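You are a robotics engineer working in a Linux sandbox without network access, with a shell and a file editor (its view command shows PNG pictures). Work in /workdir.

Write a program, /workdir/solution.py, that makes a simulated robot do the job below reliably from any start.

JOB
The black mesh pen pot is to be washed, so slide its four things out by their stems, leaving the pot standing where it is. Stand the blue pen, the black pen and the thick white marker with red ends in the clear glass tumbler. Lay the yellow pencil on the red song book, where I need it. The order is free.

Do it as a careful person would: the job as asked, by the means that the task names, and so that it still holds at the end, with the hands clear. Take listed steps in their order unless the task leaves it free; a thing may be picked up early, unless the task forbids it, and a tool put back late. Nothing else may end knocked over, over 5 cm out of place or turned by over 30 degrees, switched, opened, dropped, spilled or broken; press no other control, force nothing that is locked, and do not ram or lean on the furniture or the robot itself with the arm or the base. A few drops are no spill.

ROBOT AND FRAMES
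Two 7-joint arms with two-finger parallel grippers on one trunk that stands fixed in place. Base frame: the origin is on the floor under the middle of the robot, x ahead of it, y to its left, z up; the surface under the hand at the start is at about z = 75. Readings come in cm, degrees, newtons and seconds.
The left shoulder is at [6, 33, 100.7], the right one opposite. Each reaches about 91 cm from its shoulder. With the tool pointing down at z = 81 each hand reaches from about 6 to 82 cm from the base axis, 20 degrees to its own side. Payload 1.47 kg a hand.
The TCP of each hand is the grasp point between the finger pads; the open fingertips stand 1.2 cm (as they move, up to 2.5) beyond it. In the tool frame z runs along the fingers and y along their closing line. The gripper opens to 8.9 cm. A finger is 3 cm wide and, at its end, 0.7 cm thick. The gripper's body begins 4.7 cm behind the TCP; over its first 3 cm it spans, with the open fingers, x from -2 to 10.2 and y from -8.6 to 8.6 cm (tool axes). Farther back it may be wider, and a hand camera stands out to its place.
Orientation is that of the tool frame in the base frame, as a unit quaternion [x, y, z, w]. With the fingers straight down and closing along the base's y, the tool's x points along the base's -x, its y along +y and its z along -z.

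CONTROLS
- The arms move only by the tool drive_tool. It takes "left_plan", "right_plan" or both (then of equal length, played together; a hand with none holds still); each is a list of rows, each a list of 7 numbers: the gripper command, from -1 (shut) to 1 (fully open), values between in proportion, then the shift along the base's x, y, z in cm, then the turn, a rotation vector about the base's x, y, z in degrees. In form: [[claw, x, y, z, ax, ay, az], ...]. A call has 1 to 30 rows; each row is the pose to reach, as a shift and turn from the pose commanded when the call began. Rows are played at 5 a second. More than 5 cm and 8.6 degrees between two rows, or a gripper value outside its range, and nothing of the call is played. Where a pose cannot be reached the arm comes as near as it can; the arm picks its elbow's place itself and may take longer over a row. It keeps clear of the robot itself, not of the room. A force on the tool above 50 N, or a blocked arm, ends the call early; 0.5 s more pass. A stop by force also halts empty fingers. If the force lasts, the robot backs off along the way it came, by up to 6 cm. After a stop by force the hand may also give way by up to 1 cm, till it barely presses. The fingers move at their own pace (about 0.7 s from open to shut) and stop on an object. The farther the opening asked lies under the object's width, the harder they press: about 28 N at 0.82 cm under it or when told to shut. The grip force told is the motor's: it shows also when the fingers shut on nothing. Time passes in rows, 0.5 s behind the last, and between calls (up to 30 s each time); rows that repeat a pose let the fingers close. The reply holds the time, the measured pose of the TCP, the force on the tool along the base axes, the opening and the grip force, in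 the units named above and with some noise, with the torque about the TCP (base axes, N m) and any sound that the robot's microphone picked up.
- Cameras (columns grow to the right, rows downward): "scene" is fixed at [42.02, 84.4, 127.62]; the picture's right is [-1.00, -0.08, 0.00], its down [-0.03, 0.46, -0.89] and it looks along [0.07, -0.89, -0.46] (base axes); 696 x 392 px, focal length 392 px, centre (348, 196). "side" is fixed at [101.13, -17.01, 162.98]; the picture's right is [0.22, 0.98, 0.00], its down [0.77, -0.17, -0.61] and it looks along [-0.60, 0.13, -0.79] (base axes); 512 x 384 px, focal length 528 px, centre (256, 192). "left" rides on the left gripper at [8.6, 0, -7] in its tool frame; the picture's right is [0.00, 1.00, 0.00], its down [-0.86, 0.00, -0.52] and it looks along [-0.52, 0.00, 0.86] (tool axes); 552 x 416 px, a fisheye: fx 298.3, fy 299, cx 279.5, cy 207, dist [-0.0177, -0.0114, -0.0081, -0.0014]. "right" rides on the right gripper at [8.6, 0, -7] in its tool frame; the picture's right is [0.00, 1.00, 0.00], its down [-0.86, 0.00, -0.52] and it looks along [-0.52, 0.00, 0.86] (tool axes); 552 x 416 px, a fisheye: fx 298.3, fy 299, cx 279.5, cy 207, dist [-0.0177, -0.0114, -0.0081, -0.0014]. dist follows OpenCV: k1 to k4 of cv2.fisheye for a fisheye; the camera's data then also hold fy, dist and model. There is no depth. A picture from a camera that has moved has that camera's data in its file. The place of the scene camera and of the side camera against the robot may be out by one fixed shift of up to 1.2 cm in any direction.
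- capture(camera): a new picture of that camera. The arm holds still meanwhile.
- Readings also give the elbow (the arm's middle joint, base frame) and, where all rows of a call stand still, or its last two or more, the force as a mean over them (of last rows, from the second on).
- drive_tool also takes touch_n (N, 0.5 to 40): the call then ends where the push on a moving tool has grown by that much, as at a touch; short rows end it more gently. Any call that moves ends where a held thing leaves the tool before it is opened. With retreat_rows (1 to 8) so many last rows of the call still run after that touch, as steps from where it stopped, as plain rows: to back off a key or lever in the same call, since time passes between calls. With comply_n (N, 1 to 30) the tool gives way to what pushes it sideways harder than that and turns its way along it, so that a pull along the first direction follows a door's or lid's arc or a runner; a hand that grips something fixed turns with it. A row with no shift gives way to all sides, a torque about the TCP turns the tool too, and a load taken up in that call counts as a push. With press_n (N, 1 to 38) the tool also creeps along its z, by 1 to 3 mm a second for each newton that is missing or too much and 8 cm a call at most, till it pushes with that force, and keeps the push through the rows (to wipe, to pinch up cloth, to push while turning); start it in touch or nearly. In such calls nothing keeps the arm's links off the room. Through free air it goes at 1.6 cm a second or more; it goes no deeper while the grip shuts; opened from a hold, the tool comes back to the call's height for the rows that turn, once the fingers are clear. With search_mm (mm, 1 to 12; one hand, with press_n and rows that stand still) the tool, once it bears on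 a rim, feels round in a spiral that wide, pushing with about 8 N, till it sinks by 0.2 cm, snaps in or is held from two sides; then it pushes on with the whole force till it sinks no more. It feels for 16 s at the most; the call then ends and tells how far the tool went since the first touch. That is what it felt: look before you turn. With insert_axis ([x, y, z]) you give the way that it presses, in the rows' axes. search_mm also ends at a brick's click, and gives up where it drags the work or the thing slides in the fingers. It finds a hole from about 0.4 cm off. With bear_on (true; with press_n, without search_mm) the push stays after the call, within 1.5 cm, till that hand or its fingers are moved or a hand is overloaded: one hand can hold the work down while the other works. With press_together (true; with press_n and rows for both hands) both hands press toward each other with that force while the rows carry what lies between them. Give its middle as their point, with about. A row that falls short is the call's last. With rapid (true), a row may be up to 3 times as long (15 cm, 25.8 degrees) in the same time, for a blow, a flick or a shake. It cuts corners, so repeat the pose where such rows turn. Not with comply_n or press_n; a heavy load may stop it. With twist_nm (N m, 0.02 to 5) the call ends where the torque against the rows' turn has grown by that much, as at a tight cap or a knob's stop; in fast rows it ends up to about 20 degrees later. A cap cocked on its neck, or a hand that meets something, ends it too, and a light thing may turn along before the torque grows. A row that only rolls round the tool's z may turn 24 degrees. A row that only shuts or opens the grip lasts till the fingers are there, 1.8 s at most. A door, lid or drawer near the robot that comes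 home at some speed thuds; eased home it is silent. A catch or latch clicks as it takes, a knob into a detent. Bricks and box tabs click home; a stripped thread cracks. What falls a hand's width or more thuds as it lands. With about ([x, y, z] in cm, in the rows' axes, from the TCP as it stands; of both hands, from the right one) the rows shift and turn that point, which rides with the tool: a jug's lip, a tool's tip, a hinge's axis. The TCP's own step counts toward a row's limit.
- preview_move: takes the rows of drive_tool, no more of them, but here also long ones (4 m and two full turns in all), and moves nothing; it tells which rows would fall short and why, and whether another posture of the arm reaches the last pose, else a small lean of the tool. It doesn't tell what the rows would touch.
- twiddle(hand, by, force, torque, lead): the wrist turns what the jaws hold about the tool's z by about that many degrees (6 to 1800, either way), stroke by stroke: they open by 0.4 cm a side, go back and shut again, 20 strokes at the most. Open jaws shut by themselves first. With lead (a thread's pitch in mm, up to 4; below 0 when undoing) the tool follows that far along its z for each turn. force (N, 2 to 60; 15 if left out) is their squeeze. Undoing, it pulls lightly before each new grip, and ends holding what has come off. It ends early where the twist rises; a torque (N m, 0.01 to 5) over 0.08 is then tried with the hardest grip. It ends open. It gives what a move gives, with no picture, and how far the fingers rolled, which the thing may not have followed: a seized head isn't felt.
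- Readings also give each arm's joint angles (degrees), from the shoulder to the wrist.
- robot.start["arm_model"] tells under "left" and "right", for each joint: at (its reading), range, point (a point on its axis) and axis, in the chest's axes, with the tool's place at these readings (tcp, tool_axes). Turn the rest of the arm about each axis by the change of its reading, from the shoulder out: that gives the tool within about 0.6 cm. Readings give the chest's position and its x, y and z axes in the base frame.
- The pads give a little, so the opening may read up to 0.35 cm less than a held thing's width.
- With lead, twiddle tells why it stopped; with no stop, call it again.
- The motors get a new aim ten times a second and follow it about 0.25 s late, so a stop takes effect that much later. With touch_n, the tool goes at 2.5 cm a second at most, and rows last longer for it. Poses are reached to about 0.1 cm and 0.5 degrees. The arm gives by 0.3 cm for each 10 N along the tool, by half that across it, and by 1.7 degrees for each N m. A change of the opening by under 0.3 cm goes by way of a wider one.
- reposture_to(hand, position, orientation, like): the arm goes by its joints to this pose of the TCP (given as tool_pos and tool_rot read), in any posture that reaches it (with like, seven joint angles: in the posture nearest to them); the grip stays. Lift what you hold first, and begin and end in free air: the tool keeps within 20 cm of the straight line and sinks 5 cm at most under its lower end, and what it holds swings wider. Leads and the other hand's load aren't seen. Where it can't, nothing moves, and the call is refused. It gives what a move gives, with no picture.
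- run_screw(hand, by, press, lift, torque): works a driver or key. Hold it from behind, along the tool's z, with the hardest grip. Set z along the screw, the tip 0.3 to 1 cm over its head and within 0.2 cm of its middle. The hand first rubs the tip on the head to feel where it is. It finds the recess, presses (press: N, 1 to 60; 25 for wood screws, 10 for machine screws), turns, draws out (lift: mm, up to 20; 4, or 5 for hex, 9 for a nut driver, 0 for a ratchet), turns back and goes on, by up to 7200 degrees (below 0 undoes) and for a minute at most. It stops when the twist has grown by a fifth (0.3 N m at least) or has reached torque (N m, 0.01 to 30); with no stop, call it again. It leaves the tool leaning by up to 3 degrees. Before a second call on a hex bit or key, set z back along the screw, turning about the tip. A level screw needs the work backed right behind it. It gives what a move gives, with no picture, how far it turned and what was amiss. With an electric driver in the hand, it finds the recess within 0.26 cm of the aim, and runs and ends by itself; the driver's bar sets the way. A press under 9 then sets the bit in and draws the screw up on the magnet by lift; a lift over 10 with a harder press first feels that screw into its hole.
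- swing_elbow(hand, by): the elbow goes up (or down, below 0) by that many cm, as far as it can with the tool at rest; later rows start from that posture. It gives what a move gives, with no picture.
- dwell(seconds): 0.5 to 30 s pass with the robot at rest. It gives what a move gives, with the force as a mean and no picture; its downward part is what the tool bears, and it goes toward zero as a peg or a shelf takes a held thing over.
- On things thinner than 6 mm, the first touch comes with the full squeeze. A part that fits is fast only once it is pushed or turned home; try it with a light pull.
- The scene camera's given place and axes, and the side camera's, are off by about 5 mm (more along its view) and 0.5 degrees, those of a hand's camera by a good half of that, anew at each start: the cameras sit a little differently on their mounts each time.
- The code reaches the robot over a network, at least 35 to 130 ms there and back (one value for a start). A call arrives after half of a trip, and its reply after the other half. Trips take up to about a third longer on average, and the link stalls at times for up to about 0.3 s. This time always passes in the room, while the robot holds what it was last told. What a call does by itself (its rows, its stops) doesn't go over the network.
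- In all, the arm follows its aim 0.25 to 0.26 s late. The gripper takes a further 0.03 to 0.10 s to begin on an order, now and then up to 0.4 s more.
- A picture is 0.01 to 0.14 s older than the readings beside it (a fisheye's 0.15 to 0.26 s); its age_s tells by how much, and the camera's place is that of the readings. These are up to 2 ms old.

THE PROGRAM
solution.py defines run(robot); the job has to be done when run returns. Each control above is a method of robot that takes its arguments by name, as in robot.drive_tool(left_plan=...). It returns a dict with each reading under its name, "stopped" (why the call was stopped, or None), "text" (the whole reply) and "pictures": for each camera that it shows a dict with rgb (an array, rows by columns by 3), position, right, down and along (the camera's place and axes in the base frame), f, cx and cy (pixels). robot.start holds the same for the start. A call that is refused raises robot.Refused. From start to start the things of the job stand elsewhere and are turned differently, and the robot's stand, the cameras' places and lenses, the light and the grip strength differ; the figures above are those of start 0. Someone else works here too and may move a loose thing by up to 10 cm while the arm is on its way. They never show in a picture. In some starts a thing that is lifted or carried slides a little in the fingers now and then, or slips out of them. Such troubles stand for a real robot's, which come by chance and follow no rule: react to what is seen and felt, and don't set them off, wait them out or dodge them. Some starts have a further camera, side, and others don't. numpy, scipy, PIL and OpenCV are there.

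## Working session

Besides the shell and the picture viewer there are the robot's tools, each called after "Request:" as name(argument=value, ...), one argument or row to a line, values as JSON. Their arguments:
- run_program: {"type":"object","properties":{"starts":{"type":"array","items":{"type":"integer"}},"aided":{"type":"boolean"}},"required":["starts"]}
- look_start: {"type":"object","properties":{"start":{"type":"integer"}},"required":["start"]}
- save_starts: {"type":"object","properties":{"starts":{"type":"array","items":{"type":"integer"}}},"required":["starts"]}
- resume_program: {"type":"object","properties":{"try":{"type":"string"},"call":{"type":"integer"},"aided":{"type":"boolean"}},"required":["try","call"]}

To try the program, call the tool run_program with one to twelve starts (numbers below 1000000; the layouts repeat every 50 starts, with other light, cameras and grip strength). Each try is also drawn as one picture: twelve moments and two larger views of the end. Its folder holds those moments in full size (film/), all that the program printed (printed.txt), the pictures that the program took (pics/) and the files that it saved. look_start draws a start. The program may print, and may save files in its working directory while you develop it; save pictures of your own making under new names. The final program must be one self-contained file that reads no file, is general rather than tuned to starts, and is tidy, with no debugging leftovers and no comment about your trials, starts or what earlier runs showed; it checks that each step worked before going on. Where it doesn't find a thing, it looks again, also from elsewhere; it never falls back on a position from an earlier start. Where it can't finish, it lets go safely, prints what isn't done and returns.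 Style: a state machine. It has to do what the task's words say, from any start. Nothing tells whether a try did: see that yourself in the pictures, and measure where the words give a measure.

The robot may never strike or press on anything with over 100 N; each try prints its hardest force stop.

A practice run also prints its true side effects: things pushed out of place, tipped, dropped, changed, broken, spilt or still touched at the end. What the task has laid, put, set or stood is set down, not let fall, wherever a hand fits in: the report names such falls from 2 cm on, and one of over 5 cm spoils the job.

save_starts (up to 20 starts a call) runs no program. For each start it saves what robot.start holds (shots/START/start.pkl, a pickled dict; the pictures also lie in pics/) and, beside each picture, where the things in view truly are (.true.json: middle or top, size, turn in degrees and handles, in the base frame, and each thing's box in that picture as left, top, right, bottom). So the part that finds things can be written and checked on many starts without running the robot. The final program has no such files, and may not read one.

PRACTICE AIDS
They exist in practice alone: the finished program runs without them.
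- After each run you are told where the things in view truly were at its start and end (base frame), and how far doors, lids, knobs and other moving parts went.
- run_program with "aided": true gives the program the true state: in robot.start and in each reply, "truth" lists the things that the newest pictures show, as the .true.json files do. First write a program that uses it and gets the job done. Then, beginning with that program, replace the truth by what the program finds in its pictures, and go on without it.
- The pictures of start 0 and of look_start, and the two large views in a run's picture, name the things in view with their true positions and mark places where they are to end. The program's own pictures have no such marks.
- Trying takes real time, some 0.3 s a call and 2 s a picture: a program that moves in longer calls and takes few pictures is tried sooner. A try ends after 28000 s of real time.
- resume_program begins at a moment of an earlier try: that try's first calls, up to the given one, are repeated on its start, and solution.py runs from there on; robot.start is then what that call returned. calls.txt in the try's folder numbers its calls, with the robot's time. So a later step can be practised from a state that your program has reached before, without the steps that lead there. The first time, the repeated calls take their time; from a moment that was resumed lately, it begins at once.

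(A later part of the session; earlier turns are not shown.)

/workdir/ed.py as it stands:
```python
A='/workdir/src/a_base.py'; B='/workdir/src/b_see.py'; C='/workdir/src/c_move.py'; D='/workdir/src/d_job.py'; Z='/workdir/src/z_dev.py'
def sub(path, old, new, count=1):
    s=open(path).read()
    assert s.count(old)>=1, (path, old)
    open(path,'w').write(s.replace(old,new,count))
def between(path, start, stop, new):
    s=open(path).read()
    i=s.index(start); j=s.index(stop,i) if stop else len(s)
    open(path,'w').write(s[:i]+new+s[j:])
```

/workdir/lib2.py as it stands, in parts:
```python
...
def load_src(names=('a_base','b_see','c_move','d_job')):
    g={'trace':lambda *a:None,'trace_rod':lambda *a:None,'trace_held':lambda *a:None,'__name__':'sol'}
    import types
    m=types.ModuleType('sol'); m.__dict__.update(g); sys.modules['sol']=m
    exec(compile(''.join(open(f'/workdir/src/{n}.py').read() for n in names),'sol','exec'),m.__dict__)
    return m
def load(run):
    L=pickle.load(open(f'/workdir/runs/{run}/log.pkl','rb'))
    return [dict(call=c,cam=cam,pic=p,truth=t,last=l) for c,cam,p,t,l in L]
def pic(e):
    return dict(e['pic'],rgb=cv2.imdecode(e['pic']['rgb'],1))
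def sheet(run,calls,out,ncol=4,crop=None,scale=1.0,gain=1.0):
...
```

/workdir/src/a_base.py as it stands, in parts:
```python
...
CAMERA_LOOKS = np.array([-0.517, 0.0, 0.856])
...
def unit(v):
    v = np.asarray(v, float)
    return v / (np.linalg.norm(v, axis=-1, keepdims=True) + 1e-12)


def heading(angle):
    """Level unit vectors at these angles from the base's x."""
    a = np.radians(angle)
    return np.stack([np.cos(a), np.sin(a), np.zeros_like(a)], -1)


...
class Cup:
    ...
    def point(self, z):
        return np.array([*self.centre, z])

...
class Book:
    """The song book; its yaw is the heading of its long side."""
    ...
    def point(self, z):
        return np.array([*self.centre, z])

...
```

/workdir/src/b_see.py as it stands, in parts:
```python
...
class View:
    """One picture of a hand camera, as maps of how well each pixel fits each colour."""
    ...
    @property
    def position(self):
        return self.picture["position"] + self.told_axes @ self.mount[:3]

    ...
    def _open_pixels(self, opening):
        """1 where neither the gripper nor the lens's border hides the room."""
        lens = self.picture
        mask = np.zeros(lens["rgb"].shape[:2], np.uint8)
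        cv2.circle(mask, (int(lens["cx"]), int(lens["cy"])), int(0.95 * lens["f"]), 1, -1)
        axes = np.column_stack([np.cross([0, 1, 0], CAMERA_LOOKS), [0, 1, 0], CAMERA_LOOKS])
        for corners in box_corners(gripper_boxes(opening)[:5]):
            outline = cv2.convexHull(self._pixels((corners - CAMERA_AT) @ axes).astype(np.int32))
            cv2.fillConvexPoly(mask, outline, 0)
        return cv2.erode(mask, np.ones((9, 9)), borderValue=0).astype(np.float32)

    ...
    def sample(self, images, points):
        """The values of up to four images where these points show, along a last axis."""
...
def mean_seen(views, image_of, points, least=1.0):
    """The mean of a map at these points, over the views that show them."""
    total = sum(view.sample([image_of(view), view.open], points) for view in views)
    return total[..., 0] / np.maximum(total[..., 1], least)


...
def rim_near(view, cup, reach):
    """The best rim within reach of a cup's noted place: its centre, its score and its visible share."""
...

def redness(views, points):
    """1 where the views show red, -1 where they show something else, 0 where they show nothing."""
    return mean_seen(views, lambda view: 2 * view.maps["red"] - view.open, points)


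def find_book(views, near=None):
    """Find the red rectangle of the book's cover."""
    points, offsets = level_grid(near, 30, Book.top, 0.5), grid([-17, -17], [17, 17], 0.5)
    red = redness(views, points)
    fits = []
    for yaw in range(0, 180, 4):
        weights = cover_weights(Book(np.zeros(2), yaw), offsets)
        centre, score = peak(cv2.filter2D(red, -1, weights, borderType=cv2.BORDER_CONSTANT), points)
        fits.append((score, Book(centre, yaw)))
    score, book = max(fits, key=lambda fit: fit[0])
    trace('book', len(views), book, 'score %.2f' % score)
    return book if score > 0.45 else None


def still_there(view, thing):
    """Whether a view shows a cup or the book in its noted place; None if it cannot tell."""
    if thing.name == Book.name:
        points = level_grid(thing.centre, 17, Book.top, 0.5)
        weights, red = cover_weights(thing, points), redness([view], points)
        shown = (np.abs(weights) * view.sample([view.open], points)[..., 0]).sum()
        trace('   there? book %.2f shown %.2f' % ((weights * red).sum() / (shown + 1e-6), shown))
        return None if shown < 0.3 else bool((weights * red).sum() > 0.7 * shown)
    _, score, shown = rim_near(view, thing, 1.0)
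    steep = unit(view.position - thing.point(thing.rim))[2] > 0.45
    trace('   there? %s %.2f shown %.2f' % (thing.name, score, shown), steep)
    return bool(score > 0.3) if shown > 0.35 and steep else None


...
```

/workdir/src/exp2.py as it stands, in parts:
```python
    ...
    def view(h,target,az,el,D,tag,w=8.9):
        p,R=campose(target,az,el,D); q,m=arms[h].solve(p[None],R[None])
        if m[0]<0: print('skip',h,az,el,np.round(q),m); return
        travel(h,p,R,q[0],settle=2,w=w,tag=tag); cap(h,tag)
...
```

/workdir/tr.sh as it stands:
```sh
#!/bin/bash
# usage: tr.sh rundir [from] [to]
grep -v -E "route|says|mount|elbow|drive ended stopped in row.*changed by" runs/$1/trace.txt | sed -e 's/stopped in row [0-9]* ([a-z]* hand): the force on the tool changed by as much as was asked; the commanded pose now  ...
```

```bash
cd /workdir && ./tr.sh 008_start4 | grep -E "pencil|set |shut|drive" | grep -v -E "## (CHOOSE|LOCATE|DRAW|GRASP|SEARCH)|rod in pot" | cut -c1-210; grep -h says runs/008_start4/trace.txt | grep -v "changed by" | cut -c1-120
```

```text
[170.2  89] set down marker tumbler fit 11.13 room 1.73 foot [ 47.99 -11.86  76.  ] [-0.14 -0.08 -0.99] z [-0.04  0.1  -0.99] [ 24.   1.   0. 109.   6.  70. 142.]
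[190.8  95]    shut 1.66 [0.05 0.03 0.08]
[194.0  96] set down marker tumbler fit 14.60 room 1.98 foot [ 47.56 -13.47  76.  ] [-0.08  0.14 -0.99] z [ 0.07 -0.01 -1.  ] [  24.   -6.    0.  117.   -3.   65. -109.]
[205.5 100]    set TOUCH [ 0.03 -0.    0.33] w 1.66
[254.8 130] set down blue pen tumbler fit 0.99 room 1.53 foot [ 48.2  -11.31  76.  ] [-0.12 -0.12 -0.99] z [-0.12 -0.12 -0.99] [  29.   11.    0.   95.   -3.   83. -120.]
[271.9 136]    shut 0.99 [ 0.02 -0.16 -0.01]
[275.0 137] set down blue pen tumbler fit 0.99 room 1.61 foot [ 48.2  -11.31  76.  ] [-0.12 -0.12 -0.99] z [-0.12 -0.12 -0.99] [29. 11.  0. 95. -3. 83. 30.]
[284.9 141]    set TOUCH [0.06 0.09 0.42] w 0.99
[342.2 171] set down pencil book fit 25.86 room 8.34 foot [44.97 41.09 76.78] [-0.47  0.88 -0.04] z [-0.18  0.34 -0.92] [ 14.  13.   0. 110. -17.  74. 139.]
[342.2 171] grasp pencil roll 135 slant 65 dist 3.5 across 0.0 depth 1.50 room 0.60 [62.17 -2.49 89.67] [ 0.81  0.28 -0.51] [ 50.  25.   0. 105. -76.  56. -67.] [ 1.74 -0.98 13.35]
[367.8 178]    shut 0.73 [ 0.09 -0.27 -0.07]
[371.0 179] ## CARRY pencil
[371.0 179] set down pencil book fit 25.80 room 13.56 foot [51.66 25.33 76.78] [ 0.31 -0.95 -0.04] z [ 0.12 -0.37 -0.92] [ -18.   -6.    0.  135.   28.   55. -108.]
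[381.3 182]    held slide 1.8 score 0.36 at0 0.33 w 0.73 pencil score 0.35 mid [49.07 33.55 89.68] axis [ 0.31 -0.95 -0.04] ERR [ 0.07 -0.05  0.38] true z [88.1, 90.5] yaw -72.0 tilt 160
[381.3 182] ## SIGHT_GOAL pencil
[394.7 190] ## CARRY pencil
[394.7 190] set down pencil book fit 25.80 room 13.56 foot [51.66 25.33 76.78] [ 0.31 -0.95 -0.04] z [ 0.12 -0.37 -0.92] [ -18.   -6.    0.  135.   28.   55. -108.]
[398.1 192]    held slide 1.8 score 0.38 at0 0.36 w 0.73 pencil score 0.35 mid [49.09 33.42 89.68] axis [ 0.31 -0.95 -0.04] ERR [-0.01  0.02  0.38] true z [88.1, 90.5] yaw -72.0 tilt 160
[398.1 192] ## SIGHT_GOAL pencil
[429.2 209] rod lying 4 pencil score 0.53 mid [51.46 26.51 76.76] axis [ 0.26 -0.97  0.  ] ERR [-0.14  0.81  0.06] true z [76.2, 77.3] yaw 105.0 tilt 69
[429.2 209] set down pencil book fit 26.23 room 6.86 foot [43.71 40.27 76.78] [-0.62  0.79 -0.04] z [-0.23  0.29 -0.93] [ 12.  15.   0. 106. -14.  76. 145.]
[429.2 209] grasp pencil roll 180 slant 66 dist 3.5 across 0.0 depth 1.52 room 1.00 [52.95 20.98 78.15] [-0.11  0.39 -0.91] [ 25.  26.   0. 105. -20.  67. 140.] [ 0.  0. 12.]
[437.7 213]    shut 0.74 [ 0.21 -0.09  0.27]
[440.5 214] ## CARRY pencil
[440.5 214] set down pencil book fit 25.86 room 8.33 foot [44.97 41.09 76.78] [-0.47  0.88 -0.04] z [-0.17  0.32 -0.93] [ 13.  12.   0. 111. -17.  73. 139.]
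[442.2 216]    held slide 0.2 score 0.58 at0 0.55 w 0.74 pencil score 0.53 mid [48.99 33.57 89.29] axis [ 0.47 -0.88  0.04] ERR [-0.31  0.67 -0.11] true z [88.6, 90.1] yaw 118.0 tilt 72
[442.2 216] ## SIGHT_GOAL pencil
[459.3 225] ## CARRY pencil
[459.3 225] set down pencil book fit 25.80 room 13.60 foot [51.66 25.33 76.78] [ 0.31 -0.95 -0.04] z [ 0.11 -0.35 -0.93] [ -18.   -6.    0.  135.   27.   54. -106.]
[462.7 226]    drive ended stopped in row 13 (left hand): the held thing left the tool; the commanded pose is now the measured one [47.74 38.31 92.4 ] goal [47.21 39.01 91.29] [  16.4   -7.4  -32.5  1
[483.6 237] rod lying 4 pencil score 0.46 mid [51.87 29.29 76.79] axis [-0.32  0.95  0.  ] ERR [ 0.27 -0.81 -0.01] true z [76.2, 77.3] yaw -71.0 tilt 129
[483.6 237] set down pencil book fit 26.23 room 8.26 foot [43.71 40.27 76.78] [-0.62  0.79 -0.04] z [ 0.02 -0.03 -1.  ] [  4.   1.   0. 125.   2.  52. 130.]
[483.6 237] grasp pencil roll 180 slant 90 dist 3.5 across 0.0 depth 2.21 room 1.00 [53.48 24.45 78.99] [-0.  0. -1.] [ 10.  11.   0. 124.  -0.  45. 119.] [ 0.  0. 12.]
[492.0 241]    shut 0.75 [-0.13  0.05 -0.01]
[494.9 242] ## CARRY pencil
[494.9 242] set down pencil book fit 26.23 room 8.30 foot [43.71 40.27 76.78] [-0.62  0.79 -0.04] z [ 0.02 -0.03 -1.  ] [  4.   1.   0. 125.   2.  52. 130.]
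[496.3 244]    held slide 0.0 score 0.65 at0 0.65 w 0.75 pencil score 0.46 mid [48.89 33.44 89.11] axis [-0.61  0.79 -0.03] ERR [ 0.49 -0.66  0.11] true z [88.2, 89.9] yaw -52.0 tilt 129
[496.3 244] ## SET_DOWN pencil
[505.0 246]    set TOUCH [ 0.01  0.12 -0.56] w 0.75
[507.9 248] ## SIGHT_GOAL pencil
[524.8 257] ## CARRY pencil
[524.8 257] set down pencil book fit 26.23 room 11.46 foot [54.29 26.73 76.78] [ 0.62 -0.79 -0.04] z [-0.02  0.03 -1.  ] [ -5.  -8.   0. 135.  -2.  55. -56.]
[528.3 259]    held slide 2.8 score 0.32 at0 0.28 w 0.75 pencil score 0.46 mid [49.02 33.5  89.13] axis [ 0.61 -0.79 -0.04] ERR [-0.58  0.7  -0.17] true z [88.7, 89.8] yaw 128.0 tilt 122
[528.3 259] ## SIGHT_GOAL pencil
[541.6 267] ## CARRY pencil
[541.6 267] set down pencil book fit 26.23 room 11.46 foot [54.29 26.73 76.78] [ 0.62 -0.79 -0.04] z [-0.02  0.03 -1.  ] [ -5.  -8.   0. 135.  -2.  55. -56.]
[545.1 269]    held slide 2.7 score 0.31 at0 0.27 w 0.75 pencil score 0.46 mid [48.85 33.5  89.17] axis [ 0.61 -0.79 -0.04] ERR [-0.55  0.7  -0.13] true z [88.8, 89.9] yaw 128.0 tilt 121
[545.1 269] ## SIGHT_GOAL pencil
[558.5 277] ## CARRY pencil
[558.5 277] set down pencil book fit 26.23 room 11.46 foot [54.29 26.73 76.78] [ 0.62 -0.79 -0.04] z [-0.02  0.03 -1.  ] [ -5.  -8.   0. 135.  -2.  55. -56.]
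[561.9 279]    held slide 2.4 score 0.37 at0 0.33 w 0.75 pencil score 0.46 mid [48.94 33.65 89.02] axis [ 0.62 -0.79 -0.04] ERR [-0.56  0.65 -0.18] true z [88.6, 89.7] yaw 128.0 tilt 121
[561.9 279] ## SIGHT_GOAL pencil
[575.3 287] ## CARRY pencil
[575.3 287] set down pencil book fit 26.23 room 11.46 foot [54.29 26.73 76.78] [ 0.62 -0.79 -0.04] z [-0.02  0.03 -1.  ] [ -5.  -8.   0. 135.  -2.  55. -56.]
[578.7 289]    held slide 2.7 score 0.31 at0 0.26 w 0.75 pencil score 0.46 mid [48.91 33.57 89.12] axis [ 0.62 -0.78 -0.04] ERR [-0.49  0.67 -0.08] true z [88.6, 89.9] yaw 128.0 tilt 120
[578.7 289] ## SIGHT_GOAL pencil
[588.1 294]    drive ended stopped in row 7 (left hand): the held thing left the tool; the commanded pose is now the measured one [ 46.18  28.68 106.79] goal [ 42.65  28.05 110.66] [  24.2  -14.5  -20
[608.2 305] rod lying 4 pencil score 0.46 mid [51.58 23.99 76.66] axis [-0.09  1.    0.01] ERR [ 0.18  0.29 -0.04] true z [76.2, 77.3] yaw 96.0 tilt 69
[644.0 319] set down black pen tumbler fit 1.27 room 1.73 foot [ 46.   -11.33  76.  ] [ 0.12 -0.12 -0.99] z [ 0.    0.28 -0.96] [ 24. -11.   0. 124.  17.  62.  91.]
[654.5 324]    shut 1.0 [-0.02 -0.    0.08]
[657.7 325] set down black pen tumbler fit 1.27 room 1.78 foot [ 46.   -11.33  76.  ] [ 0.12 -0.12 -0.99] z [ 0.    0.28 -0.96] [ 24. -11.   0. 123.  17.  62.  91.]
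[670.3 329]    set TOUCH [0.09 0.05 0.3 ] w 1.0
[721.5 357] rod lying 4 pencil score 0.56 mid [51.4  24.02 76.7 ] axis [-0.1   1.    0.01] ERR [ 0.    0.32 -0.  ] true z [76.2, 77.3] yaw 96.0 tilt 69
[721.5 357] set down pencil book fit 35.64 room 7.07 foot [43.71 40.27 76.78] [-0.62  0.79 -0.04] z [-0.23  0.29 -0.93] [ 11.  13.   0. 109. -15.  75. 144.]
[721.5 357] grasp pencil roll 180 slant 66 dist 5.0 across 0.0 depth 1.62 room 1.00 [51.81 19.76 78.12] [-0.04  0.42 -0.91] [ 28.  23.   0. 110. -23.  64. 136.] [ 0.  0. 12.]
[730.9 361]    shut 0.78 [ 0.08 -0.15  0.24]
[733.7 362] ## CARRY pencil
[733.7 362] set down pencil book fit 34.73 room 8.62 foot [44.97 41.09 76.78] [-0.47  0.88 -0.04] z [-0.17  0.33 -0.93] [ 12.  10.   0. 113. -17.  72. 138.]
[735.5 364]    held slide -0.9 score 0.61 at0 0.55 w 0.78 pencil score 0.56 mid [48.99 33.39 89.36] axis [-0.47  0.88 -0.04] ERR [-0.11  0.29 -0.14] true z [88.6, 90.3] yaw 118.0 tilt 69
[735.5 364] ## SIGHT_GOAL pencil
[753.2 373] ## CARRY pencil
[753.2 373] set down pencil book fit 34.10 room 12.88 foot [51.66 25.33 76.78] [ 0.31 -0.95 -0.04] z [ 0.11 -0.35 -0.93] [ -16.   -6.    0.  135.   27.   54. -105.]
[756.5 374]    drive ended stopped in row 13 (left hand): the held thing left the tool; the commanded pose is now the measured one [48.64 36.69 93.16] goal [47.66 37.63 91.29] [  5.1  -6.6 -19.  131.9
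[776.9 384] rod lying 4 pencil score 0.47 mid [51.84 28.53 76.84] axis [-0.3   0.95  0.01] ERR [ 0.24 -0.77  0.04] true z [76.3, 77.2] yaw -72.0 tilt 9
[776.9 384] set down pencil book fit 35.64 room 7.32 foot [43.71 40.27 76.78] [-0.62  0.79 -0.04] z [-0.15  0.19 -0.97] [  9.  10.   0. 113. -10.  68. 142.]
[776.9 384] grasp pencil roll 180 slant 74 dist 3.5 across 0.0 depth 1.72 room 1.00 [53.53 23.21 78.46] [-0.09  0.27 -0.96] [ 19.  20.   0. 111. -15.  59. 135.] [ 0.  0. 12.]
[802.5 397] rod lying 4 pencil score 0.51 mid [51.73 28.97 76.77] axis [ 0.3  -0.95  0.  ] ERR [ 0.13 -0.33 -0.03] true z [76.3, 77.2] yaw -72.0 tilt 9
[802.5 397] set down pencil book fit 35.65 room 9.87 foot [54.29 26.73 76.78] [ 0.62 -0.79 -0.04] z [-0.02  0.03 -1.  ] [  0.  -3.   0. 129.  -2.  55. -51.]
[802.5 397] grasp pencil roll 180 slant 90 dist 8.5 across 0.0 depth 2.23 room 1.00 [51.7  29.06 79.  ] [ 0. -0. -1.] [  5.   7.   0. 129.   0.  44. -68.] [ 0.  0. 12.]
[825.2 408] rod lying 4 pencil score 0.51 mid [51.83 28.62 76.78] axis [-0.3   0.95 -0.  ] ERR [ 0.23 -0.68 -0.02] true z [76.3, 77.2] yaw -72.0 tilt 9
[825.2 408] set down pencil book fit 35.64 room 7.32 foot [43.71 40.27 76.78] [-0.62  0.79 -0.04] z [-0.15  0.19 -0.97] [  9.  10.   0. 113. -10.  68. 142.]
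[825.2 408] grasp pencil roll 180 slant 74 dist 3.5 across 0.0 depth 1.76 room 1.00 [53.51 23.29 78.47] [-0.08  0.26 -0.96] [ 18.  20.   0. 112. -15.  59. 135.] [ 0.  0. 12.]
[850.9 421] rod lying 4 pencil score 0.51 mid [51.85 28.6  76.78] axis [-0.3   0.95 -0.  ] ERR [ 0.25 -0.7  -0.02] true z [76.3, 77.2] yaw -72.0 tilt 9
[850.9 421] set down pencil book fit 33.74 room 12.11 foot [50.2  24.99 76.78] [ 0.14 -0.99 -0.04] z [ 0.03 -0.23 -0.97] [ -14.   -3.    0.  130.   17.   55. -106.]
[850.9 421] grasp pencil roll 180 slant 74 dist 3.5 across 0.0 depth 1.76 room 1.00 [53.53 23.27 78.47] [-0.08  0.26 -0.96] [ 18.  20.   0. 112. -15.  59. 135.] [ 0.  0. 12.]
[885.2 435] rod lying 4 pencil score 0.50 mid [51.73 28.97 76.77] axis [ 0.3  -0.95 -0.  ] ERR [ 0.13 -0.33 -0.03] true z [76.3, 77.2] yaw -72.0 tilt 9
[885.2 435] set down pencil book fit 35.65 room 9.86 foot [54.29 26.73 76.78] [ 0.62 -0.79 -0.04] z [-0.02  0.03 -1.  ] [  0.  -3.   0. 129.  -2.  55. -51.]
[885.2 435] grasp pencil roll 180 slant 90 dist 8.5 across 0.0 depth 2.22 room 1.00 [51.7  29.06 79.  ] [-0.  0. -1.] [  5.   7.   0. 129.  -0.  44. -68.] [ 0.  0. 12.]
[894.9 439]    shut 0.73 [-0.07 -0.02  0.07]
[897.4 440]    drive ended stopped in row 10 (left hand): the held thing left the tool; the commanded pose is now the measured one [51.71 29.15 88.56] goal [51.63 29.04 91.07] [ 22.    4.  -17.4 126.8
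[917.0 450] rod lying 4 pencil score 0.51 mid [51.82 29.07 76.69] axis [ 0.31 -0.95  0.  ] ERR [ 0.12 -0.33 -0.11] true z [76.2, 77.3] yaw -72.0 tilt 69
[917.0 450] set down pencil book fit 35.64 room 11.26 foot [43.71 40.27 76.78] [-0.62  0.79 -0.04] z [ 0.02 -0.03 -1.  ] [ -1.  -5.   0. 132.   2.  52. 125.]
[917.0 450] grasp pencil roll 180 slant 90 dist 8.5 across 0.0 depth 2.31 room 1.00 [51.78 29.17 79.  ] [ 0. -0. -1.] [  5.   7.   0. 129.   0.  44. -68.] [ 0.  0. 12.]
[932.1 455]    shut 0.77 [ 0.02 -0.02  0.02]
[934.9 456] ## CARRY pencil
[934.9 456] set down pencil book fit 35.65 room 9.89 foot [54.29 26.73 76.78] [ 0.62 -0.79 -0.04] z [-0.02  0.03 -1.  ] [  0.  -3.   0. 129.  -2.  55. -51.]
[936.3 458]    held slide 0.0 score 0.19 at0 0.19 w 0.77 pencil score 0.51 mid [48.97 33.58 89.02] axis [ 0.61 -0.79 -0.04] ERR [ 0.27 -0.32 -0.08] true z [88.2, 90.0] yaw -52.0 tilt 69
[936.3 458] ## SIGHT_GOAL pencil
[949.7 466] ## CARRY pencil
[949.7 466] set down pencil book fit 35.65 room 9.89 foot [54.29 26.73 76.78] [ 0.62 -0.79 -0.04] z [-0.02  0.03 -1.  ] [  0.  -3.   0. 129.  -2.  55. -51.]
[953.0 468]    held slide -0.2 score 0.36 at0 0.35 w 0.68 pencil score 0.51 mid [48.97 33.5  89.12] axis [ 0.62 -0.78 -0.04] ERR [ 0.17 -0.4   0.02] true z [88.4, 89.9] yaw -52.0 tilt 84
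[953.0 468] ## SIGHT_GOAL pencil
[966.8 476] ## CARRY pencil
[966.8 476] set down pencil book fit 35.65 room 9.89 foot [54.29 26.73 76.78] [ 0.62 -0.79 -0.04] z [-0.02  0.03 -1.  ] [  0.  -3.   0. 129.  -2.  55. -51.]
[970.1 478]    held slide -0.2 score 0.34 at0 0.33 w 0.68 pencil score 0.51 mid [49.05 33.51 88.99] axis [ 0.62 -0.79 -0.03] ERR [ 0.25 -0.39 -0.01] true z [88.2, 89.8] yaw -52.0 tilt 85
[970.1 478] ## SIGHT_GOAL pencil
[983.5 486] ## CARRY pencil
[983.5 486] set down pencil book fit 35.65 room 9.89 foot [54.29 26.73 76.78] [ 0.62 -0.79 -0.04] z [-0.02  0.03 -1.  ] [  0.  -3.   0. 129.  -2.  55. -51.]
[987.6 488]    drive ended stopped in row 1 (left hand): the held thing left the tool; the commanded pose is now the measured one [49.21 33.32 91.66] goal [49.18 33.3  98.  ] [  3.5  -2.6  -3.  128.3 
[1006.2 497] rod lying 4 pencil score 0.48 mid [49.56 32.93 76.74] axis [ 0.6 -0.8 -0. ] ERR [ 0.26 -0.27 -0.06] true z [76.2, 77.3] yaw -53.0 tilt 126
[1006.2 497] set down pencil book fit 35.64 room 11.23 foot [43.71 40.27 76.78] [-0.62  0.79 -0.04] z [ 0.02 -0.03 -1.  ] [ -1.  -5.   0. 132.   2.  52. 125.]
[1006.2 497] grasp pencil roll 180 slant 90 dist 8.5 across 0.0 depth 2.26 room 1.00 [49.5  33.01 79.  ] [-0.  0. -1.] [  0.   4.   0. 134.  -0.  43. -53.] [ 0.  0. 12.]
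[1020.9 502]    shut 0.78 [-0.11  0.07  0.06]
[1023.7 503] ## CARRY pencil
[1023.7 503] set down pencil book fit 35.65 room 9.91 foot [54.29 26.73 76.78] [ 0.62 -0.79 -0.04] z [-0.02  0.03 -1.  ] [  0.  -3.   0. 129.  -2.  55. -51.]
[1024.8 505]    held slide 0.1 score 0.20 at0 0.19 w 0.78 pencil score 0.48 mid [49.03 33.52 89.12] axis [ 0.62 -0.79 -0.04] ERR [ 0.23 -0.28 -0.08] true z [88.3, 90.1] yaw -52.0 tilt 129
[1024.8 505] ## SIGHT_GOAL pencil
[1038.5 512]    drive ended stopped in row 12 (left hand): the held thing left the tool; the commanded pose is now the measured one [ 50.81  27.81 111.06] goal [ 51.19  27.69 111.17] [  2.   -8.5  -1.
[1056.3 521] rod lying 4 pencil score 0.41 mid [48.07 26.65 76.68] axis [0.15 0.99 0.  ] ERR [-0.13 -0.75 -0.02] true z [76.3, 77.2] yaw -98.0 tilt 171
[1056.3 521] set down pencil book fit 35.64 room 7.31 foot [43.71 40.27 76.78] [-0.62  0.79 -0.04] z [-0.15  0.19 -0.97] [  9.  10.   0. 113. -10.  68. 142.]
[1056.3 521] grasp pencil roll 180 slant 74 dist 3.5 across 0.0 depth 1.88 room 1.00 [47.21 21.09 78.46] [ 0.04  0.28 -0.96] [ 25.   7.   0. 131. -21.  49. 121.] [ 0.  0. 12.]
[411.3 199]    says ['heard: thud']
[462.7 226]    says ['heard: thud', 'stopped in row 13 (left hand): the held thing left the tool; the commanded pose is 
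[588.1 294]    says ['heard: thud', 'stopped in row 7 (left hand): the held thing left the tool; the commanded pose is n
[756.5 374]    says ['heard: thud', 'stopped in row 13 (left hand): the held thing left the tool; the commanded pose is 
[897.4 440]    says ['stopped in row 10 (left hand): the held thing left the tool; the commanded pose is now the measure
[986.8 487]    says ['heard: thud']
[987.6 488]    says ['stopped in row 1 (left hand): the held thing left the tool; the commanded pose is now the measured
[1038.5 512]    says ['heard: thud', 'stopped in row 12 (left hand): the held thing left the tool; the commanded pose is
```

```bash
cd /workdir && grep -h -E "there\? book|ready score|book [0-9]" runs/008_start4/trace.txt | cut -c1-100 | head -64 | paste - - | column -t -s$'\t'; grep -h -E "there\? (pot|tumb)" runs/008_start2/trace.txt | awk '{printf "%s:%s/%s ", substr($(NF-4),1,1), $(NF-3), $(NF-1)} END{print ""}'; python3 -c "
import pickle;s=pickle.load(open('shots/0/start.pkl','rb'));print(s['arm_model']['left']['range'],s['arm_model']['right']['range'])"
python3 -c "
from lib2 import *
sheet('008_start4',[182,186,189,216,244,247,259,388],'v/a.png',4,scale=0.6)"
```

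```text
t:0.51/1.00 t:0.50/1.00 t:0.39/1.00 t:0.41/1.00 t:0.44/1.00 t:0.42/1.00 p:0.52/1.00 p:0.55/1.00 p:0.50/1.00 p:0.42/1.00 p:0.43/1.00 p:0.34/1.00 p:0.35/0.78 t:0.40/0.97 t:0.42/0.55 t:0.47/1.00 t:0.40/1.00 t:0.37/1.00 t:0.39/1.00 t:0.41/1.00 t:0.38/1.00 p:0.50/1.00 p:0.55/1.00 p:0.53/1.00 p:0.41/1.00 p:0.42/1.00 p:0.35/1.00 p:0.46/0.76 t:0.36/0.85 t:0.39/0.58 t:0.43/1.00 t:0.35/1.00 t:0.36/1.00 t:0.36/1.00 t:0.38/1.00 t:0.39/1.00 p:0.65/1.00 p:0.61/1.00 p:0.53/1.00 p:0.61/1.00 p:0.66/1.00 p:0.58/1.00 p:0.45/1.00 p:0.54/1.00 p:0.51/1.00 p:0.49/1.00 p:0.50/1.00 p:0.54/1.00 p:0.55/1.00 p:0.43/0.66 t:0.48/1.00 t:0.39/0.52 t:0.29/1.00 t:0.35/1.00 t:0.36/1.00 t:0.32/1.00 t:0.34/1.00 t:0.36/1.00 
[[-175.0, 175.0], [-116.0, 118.0], [-175.0, 175.0], [-3.0, 181.0], [-175.0, 175.0], [-95.0, 178.0], [-175.0, 175.0]] [[-175.0, 175.0], [-116.0, 118.0], [-175.0, 175.0], [-3.0, 181.0], [-175.0, 175.0], [-95.0, 178.0], [-175.0, 175.0]]bash: column: command not found
```

View /workdir/v/a.png

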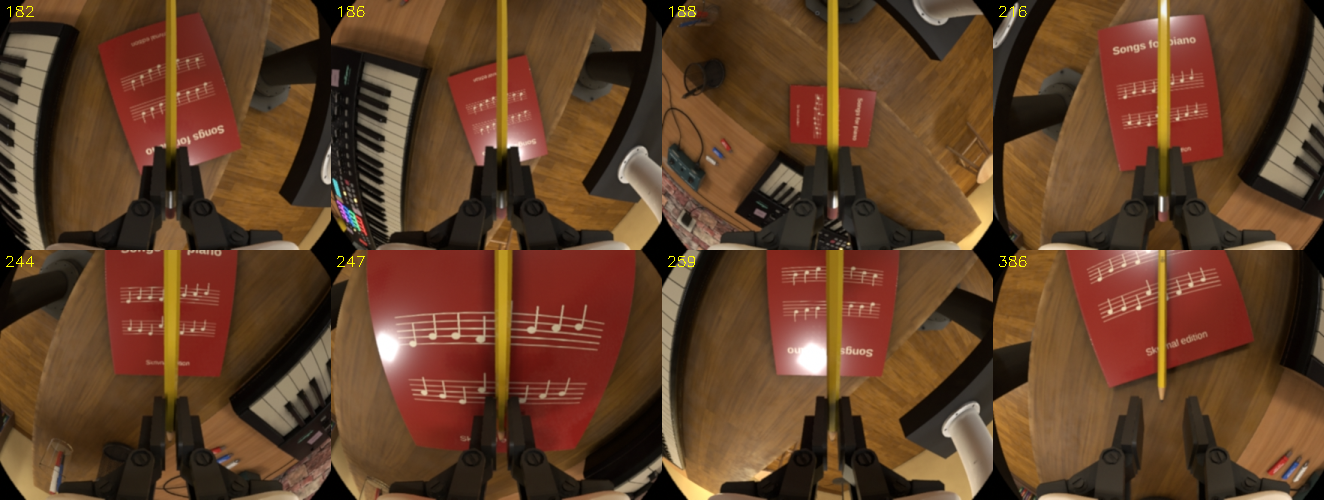

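```bash
cd /workdir && grep -h -E "there\? book|ready score|book [0-9]" runs/008_start4/trace.txt | sed -e 's/Book(centre=array//' -e 's/  */ /g' | cut -c1-70 | head -60 | paste - - - ; python3 - <<'EOF'
from lib2 import *
S=load_src()
L={e['call']:e for e in load('008_start4')}
ims=[]
for c in (182,186,259,247):
    e=L[c]; v=S.View(pic(e),np.zeros(6),0.75)
    ims.append(cv2.resize(np.dstack([v.maps['white'],v.open*0.3,v.maps['red']])*255,None,fx=.6,fy=.6).astype(np.uint8))
cv2.imwrite('v/a.png',np.hstack(ims))
EOF
```

```text
[ 22.8 13] book 4 ([49. , 33.5]), yaw=124) score 0.59	[ 41.7 22] book 4 ([49. , 33.5]), yaw=128) score 0.72	[ 41.7 22] there? book 0.81 shown 1.00
[ 41.7 22] there? book 0.51 shown 0.97	[ 41.7 22] there? book 0.69 shown 0.97	[ 41.7 22] there? book 0.84 shown 0.99
[ 41.7 22] book 1 ([49. , 33.5]), yaw=124) score 0.83	[ 57.6 31] book 4 ([49. , 33.5]), yaw=128) score 0.72	[ 57.6 31] there? book 0.84 shown 0.98
[ 57.6 31] there? book 0.69 shown 0.98	[ 57.6 31] there? book 0.51 shown 0.97	[ 57.6 31] there? book 0.81 shown 1.00
[ 57.6 31] book 1 ([49. , 33.5]), yaw=128) score 0.81	[ 73.0 40] book 4 ([49. , 33.5]), yaw=128) score 0.72	[ 73.0 40] there? book 0.81 shown 1.00
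[ 73.0 40] there? book 0.51 shown 0.97	[ 73.0 40] there? book 0.70 shown 0.98	[ 73.0 40] there? book 0.84 shown 0.99
[ 73.0 40] book 1 ([49. , 33.5]), yaw=128) score 0.83	[119.8 65] book 4 ([49., 33.]), yaw=128) score 0.60	[140.6 74] book 4 ([49. , 33.5]), yaw=128) score 0.73
[140.6 74] there? book 0.84 shown 0.99	[140.6 74] there? book 0.71 shown 0.97	[140.6 74] there? book 0.52 shown 0.98
[140.6 74] there? book 0.81 shown 1.00	[185.2 93] ready score 0.63	[266.5 134] ready score 0.04
[362.4 176] ready score 0.59	[381.3 182] there? book 0.59 shown 0.82	[388.4 186] book 2 ([49., 33.]), yaw=128) score 0.53
[388.4 186] there? book 0.43 shown 0.85	[394.7 190] book 2 ([49., 33.]), yaw=128) score 0.52	[394.7 190] there? book 0.37 shown 0.84
[398.1 192] there? book 0.59 shown 0.82	[405.1 196] book 2 ([49., 33.]), yaw=128) score 0.52	[405.1 196] there? book 0.43 shown 0.84
[432.1 211] ready score 0.39	[442.2 216] there? book 0.58 shown 0.85	[454.1 221] book 2 ([49., 33.]), yaw=128) score 0.52
[454.1 221] there? book 0.61 shown 0.76	[459.3 225] book 2 ([49., 33.]), yaw=128) score 0.51	[459.3 225] there? book 0.36 shown 0.85
[486.7 239] ready score 0.68	[496.3 244] there? book 0.75 shown 0.56	[505.0 247] there? book 0.62 shown 0.45
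[519.6 253] book 2 ([49., 33.]), yaw=128) score 0.50	[519.6 253] there? book 0.59 shown 0.76	[524.8 257] book 2 ([49., 33.]), yaw=128) score 0.49
[524.8 257] there? book 0.34 shown 0.85	[528.3 259] there? book 0.54 shown 0.56	[535.4 263] book 2 ([49., 33.]), yaw=128) score 0.50
[535.4 263] there? book 0.41 shown 0.84	[541.6 267] book 2 ([49., 33.]), yaw=128) score 0.49	[541.6 267] there? book 0.35 shown 0.85
[545.1 269] there? book 0.54 shown 0.55	[552.2 273] book 2 ([49., 33.]), yaw=128) score 0.50	[552.2 273] there? book 0.41 shown 0.84
[558.5 277] book 2 ([49., 33.]), yaw=128) score 0.48	[558.5 277] there? book 0.35 shown 0.84	[561.9 279] there? book 0.55 shown 0.56
```

View /workdir/v/a.png

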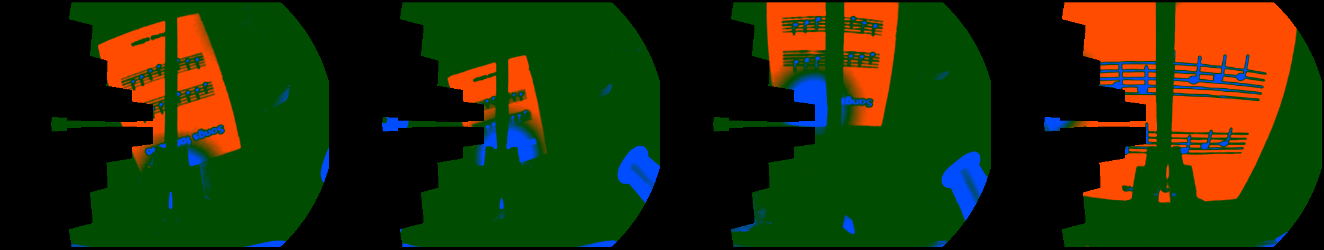

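```bash
cd /workdir && grep -n "column_stack(\[np.cross" old/src1/*.py | head -3; python3 - <<'EOF'
from ed import *
sub(B,"axes = np.column_stack([np.cross([0, 1, 0], CAMERA_LOOKS), [0, 1, 0], CAMERA_LOOKS])","axes = np.column_stack([[0, 1, 0], np.cross(CAMERA_LOOKS, [0, 1, 0]), CAMERA_LOOKS])")
between(B,'def redness(','def find_book(','''def redness(views, points):
    """1 where the views show red and -1 where they show wood; glare and other things give 0."""
    return mean_seen(views, lambda view: view.maps["red"] - view.maps["wood"], points)


''')
sub(B,"shown = (np.abs(weights) * view.sample([view.open], points)[..., 0]).sum()","shown = np.abs(weights * red).sum()")
EOF
python3 - <<'EOF'
from lib2 import *
from dataclasses import replace
S=load_src()
out=[]
S.trace=lambda *a: out.append(' '.join(map(str,a)))
L={e['call']:e for e in load('008_start4')}
ims=[]
book=S.Book(np.array([48.9,33.5]),126)
for c in (16,18,20,22,182,186,190,259,247,244,386):
    if c not in L: continue
    e=L[c]; v=S.View(pic(e),np.zeros(6),e['last']['left_gripper_width'])
    out.clear()
    for d in ([0,0],[2,0],[0,2],[4,0],[0,4],[-4,0],[0,-4],[8,0]):
        S.still_there(v,replace(book,centre=book.centre+d))
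    S.find_book([v],book.centre)
    print(c,[o.split()[2] for o in out[:-1]],out[0].split()[-1],out[-1])
    if c in (16,182,259,386):
        im=pic(e)['rgb'][...,::-1].copy(); im[v.open==0]=im[v.open==0]//2+[0,90,0]
        ims.append(cv2.resize(im,None,fx=.6,fy=.6).astype(np.uint8))
cv2.imwrite('v/a.png',np.hstack(ims))
EOF
```

```text
old/src1/b_see.py:34:        axes = np.column_stack([np.cross([0, 1, 0], CAMERA_LOOKS), [0, 1, 0], CAMERA_LOOKS])
old/src1/c_move.py:369:    in_tool = np.column_stack([np.cross(across, pointing), across, pointing])
20 ['0.79', '0.48', '0.45', '0.13', '0.19', '0.07', '-0.08', '0.07'] 0.85 book 1 Book(centre=array([49.4, 33.5]), yaw=128) score 0.67
22 ['0.91', '0.44', '0.49', '0.04', '0.15', '0.13', '0.05', '0.03'] 0.93 book 1 Book(centre=array([48.9, 33.5]), yaw=128) score 0.83
182 ['0.83', '0.36', '0.36', '0.06', '0.06', '0.04', '0.11', '0.05'] 0.76 book 1 Book(centre=array([48.9, 33. ]), yaw=128) score 0.64
186 ['0.66', '0.29', '0.21', '0.06', '0.04', '0.01', '0.16', '0.09'] 0.67 book 1 Book(centre=array([48.9, 33. ]), yaw=128) score 0.48
190 ['0.63', '0.30', '0.22', '0.04', '0.01', '-0.03', '0.13', '0.09'] 0.66 book 1 Book(centre=array([49.4, 33. ]), yaw=124) score 0.44
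259 ['0.70', '0.20', '0.28', '-0.02', '0.02', '0.09', '0.12', '0.01'] 0.59 book 1 Book(centre=array([48.9, 33.5]), yaw=128) score 0.42
247 ['0.71', '0.45', '0.55', '0.09', '0.23', '0.06', '0.06', '-0.11'] 0.43 book 1 Book(centre=array([51.9, 30. ]), yaw=128) score 0.34
244 ['0.88', '0.47', '0.50', '0.08', '0.11', '0.01', '0.10', '-0.01'] 0.64 book 1 Book(centre=array([49.4, 33.5]), yaw=124) score 0.57
386 ['0.83', '0.43', '0.36', '0.00', '-0.03', '0.00', '0.08', '-0.01'] 0.52 book 1 Book(centre=array([49.4, 33. ]), yaw=128) score 0.44
```

View /workdir/v/a.png

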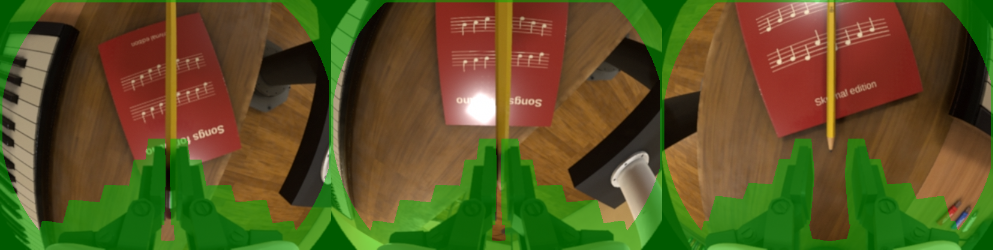

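```bash
cd /workdir && python3 - <<'EOF'
from ed import *
sub(B,"return book if score > 0.45 else None","return book if score > 0.3 else None")
sub(B,"> 0.7 * shown)","> 0.4 * shown)")
EOF
cat > t_there.py <<'EOF'
from lib2 import *
from dataclasses import replace
S=load_src()
res={}
for run in sys.argv[1:]:
    L=load(run); T={}
    for e in L[:140]:
        for t in e['truth']: T[t['name']]=t
        v=None
        for name,cup in (('pen pot',S.POT),('tumbler',S.TUMBLER)):
            if name not in T: continue
            cup=replace(cup,centre=np.array(T[name]['centre'][:2]))
            to=cup.point(cup.rim)-e['pic']['position']
            if np.linalg.norm(to)>36 or S.unit(to)@e['pic']['along']<0.8 or S.unit(to)[2]>-0.45: continue
            v=v or S.View(pic(e),np.zeros(6),e['last'][e['cam']+'_gripper_width'])
            c,sc,sh=S.rim_near(v,cup,1.0)
            if sh<0.35: continue
            f=[S.rim_near(v,replace(cup,centre=cup.centre+S.heading(a)[:2]*d),1.0) for a,d in ((0,2.2),(120,2.2),(240,3),(60,5),(180,8),(300,10))]
            res.setdefault((run,name),[]).append((sc,max([x[1] for x in f if x[2]>0.35]+[0]),np.linalg.norm(c-cup.centre)))
for k,r in res.items():
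    r=np.array(r); print(k,len(r),'true',np.percentile(r[:,0],[0,10,50,100]),'false',np.percentile(r[:,1],[50,90,100]),'err',np.percentile(r[:,2],[50,100]))
EOF
python3 t_there.py 008_start2 008_start4 007_start1 007_start3 007_start5 007_start6; python3 t_survey.py | grep -v marks | cut -c1-100
```

```text
('008_start2', 'tumbler') 38 true [0.31 0.36 0.39 0.51] false [0.11 0.16 0.28] err [0.36 0.99]
('008_start2', 'pen pot') 37 true [0.29 0.38 0.52 0.72] false [0.15 0.19 0.22] err [0.28 0.91]
('008_start4', 'pen pot') 40 true [0.29 0.41 0.57 0.78] false [0.15 0.21 0.24] err [0.18 0.4 ]
('008_start4', 'tumbler') 41 true [0.34 0.46 0.59 0.71] false [0.11 0.15 0.21] err [0.15 0.31]
('007_start1', 'pen pot') 22 true [0.36 0.48 0.54 0.67] false [0.18 0.22 0.23] err [0.4  0.56]
('007_start1', 'tumbler') 15 true [0.53 0.54 0.61 0.73] false [0.13 0.16 0.18] err [0.4  0.53]
('007_start3', 'pen pot') 26 true [0.31 0.4  0.57 0.66] false [0.13 0.18 0.2 ] err [0.26 0.4 ]
('007_start3', 'tumbler') 15 true [0.31 0.39 0.49 0.58] false [0.09 0.13 0.15] err [0.27 0.4 ]
('007_start5', 'tumbler') 55 true [0.32 0.46 0.54 0.71] false [0.14 0.19 0.25] err [0.71 0.94]
('007_start5', 'pen pot') 72 true [0.32 0.45 0.59 0.73] false [0.16 0.24 0.34] err [0.56 0.95]
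('007_start6', 'pen pot') 30 true [0.35 0.51 0.59 0.75] false [0.14 0.17 0.2 ] err [0.28 0.5 ]
('007_start6', 'tumbler') 15 true [0.56 0.56 0.63 0.74] false [0.11 0.13 0.14] err [0.38 0.42]
007_start1 {'pen pot': [60.0, 0.0], 'tumbler': [61.6, -42.2], 'song book': [50.7, 31.3]}
      cup pot 4 [60.12  0.  ] score 0.32 floor 0.47 wood 0.69 second 0.05
      cup tumbler 4 [ 62.12 -42.62] score 0.56 floor 0.01 wood 1.00 second 0.30
      book 4 Book(centre=array([51., 31.]), yaw=0) score 0.75
007_start2 {'pen pot': [60.0, 0.0], 'tumbler': [51.6, -17.0], 'song book': [49.6, 42.1]}
      cup pot 4 [59.75 -0.25] score 0.28 floor 0.52 wood 0.70 second 0.06
      cup tumbler 4 [ 51.25 -17.25] score 0.54 floor 0.01 wood 1.00 second 0.30
      book 4 Book(centre=array([49.5, 42. ]), yaw=64) score 0.71
007_start3 {'pen pot': [60.0, -5.0], 'tumbler': [54.4, -40.7], 'song book': [46.1, 37.5]}
      cup pot 4 [59.88 -5.25] score 0.36 floor 0.54 wood 0.74 second 0.03
      cup tumbler 4 [ 54.12 -40.62] score 0.47 floor 0.03 wood 1.00 second 0.29
      book 4 Book(centre=array([46.5, 37.5]), yaw=4) score 0.67
007_start4 {'pen pot': [60.0, 0.0], 'tumbler': [47.0, -12.4], 'song book': [48.9, 33.5]}
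      cup pot 4 [60.12  0.  ] score 0.28 floor 0.49 wood 0.72 second 0.03
      cup tumbler 4 [ 47.12 -12.38] score 0.67 floor 0.01 wood 1.00 second 0.29
      book 4 Book(centre=array([49. , 33.5]), yaw=128) score 0.73
007_start5 {'pen pot': [60.0, 0.0], 'tumbler': [56.5, -13.7], 'song book': [48.7, 29.5]}
      cup pot 4 [59.88  0.  ] score 0.27 floor 0.49 wood 0.70 second 0.03
      cup tumbler 4 [ 56.5  -13.88] score 0.44 floor 0.01 wood 0.97 second 0.27
      book 4 Book(centre=array([49., 29.]), yaw=60) score 0.74
007_start6 {'pen pot': [60.0, 0.0], 'tumbler': [62.5, -32.5], 'song book': [46.0, 33.3]}
      cup pot 4 [59.75  0.25] score 0.33 floor 0.53 wood 0.69 second 0.07
      cup tumbler 4 [ 62.12 -32.75] score 0.46 floor 0.03 wood 1.00 second 0.27
      book 4 Book(centre=array([46., 33.]), yaw=24) score 0.67
```

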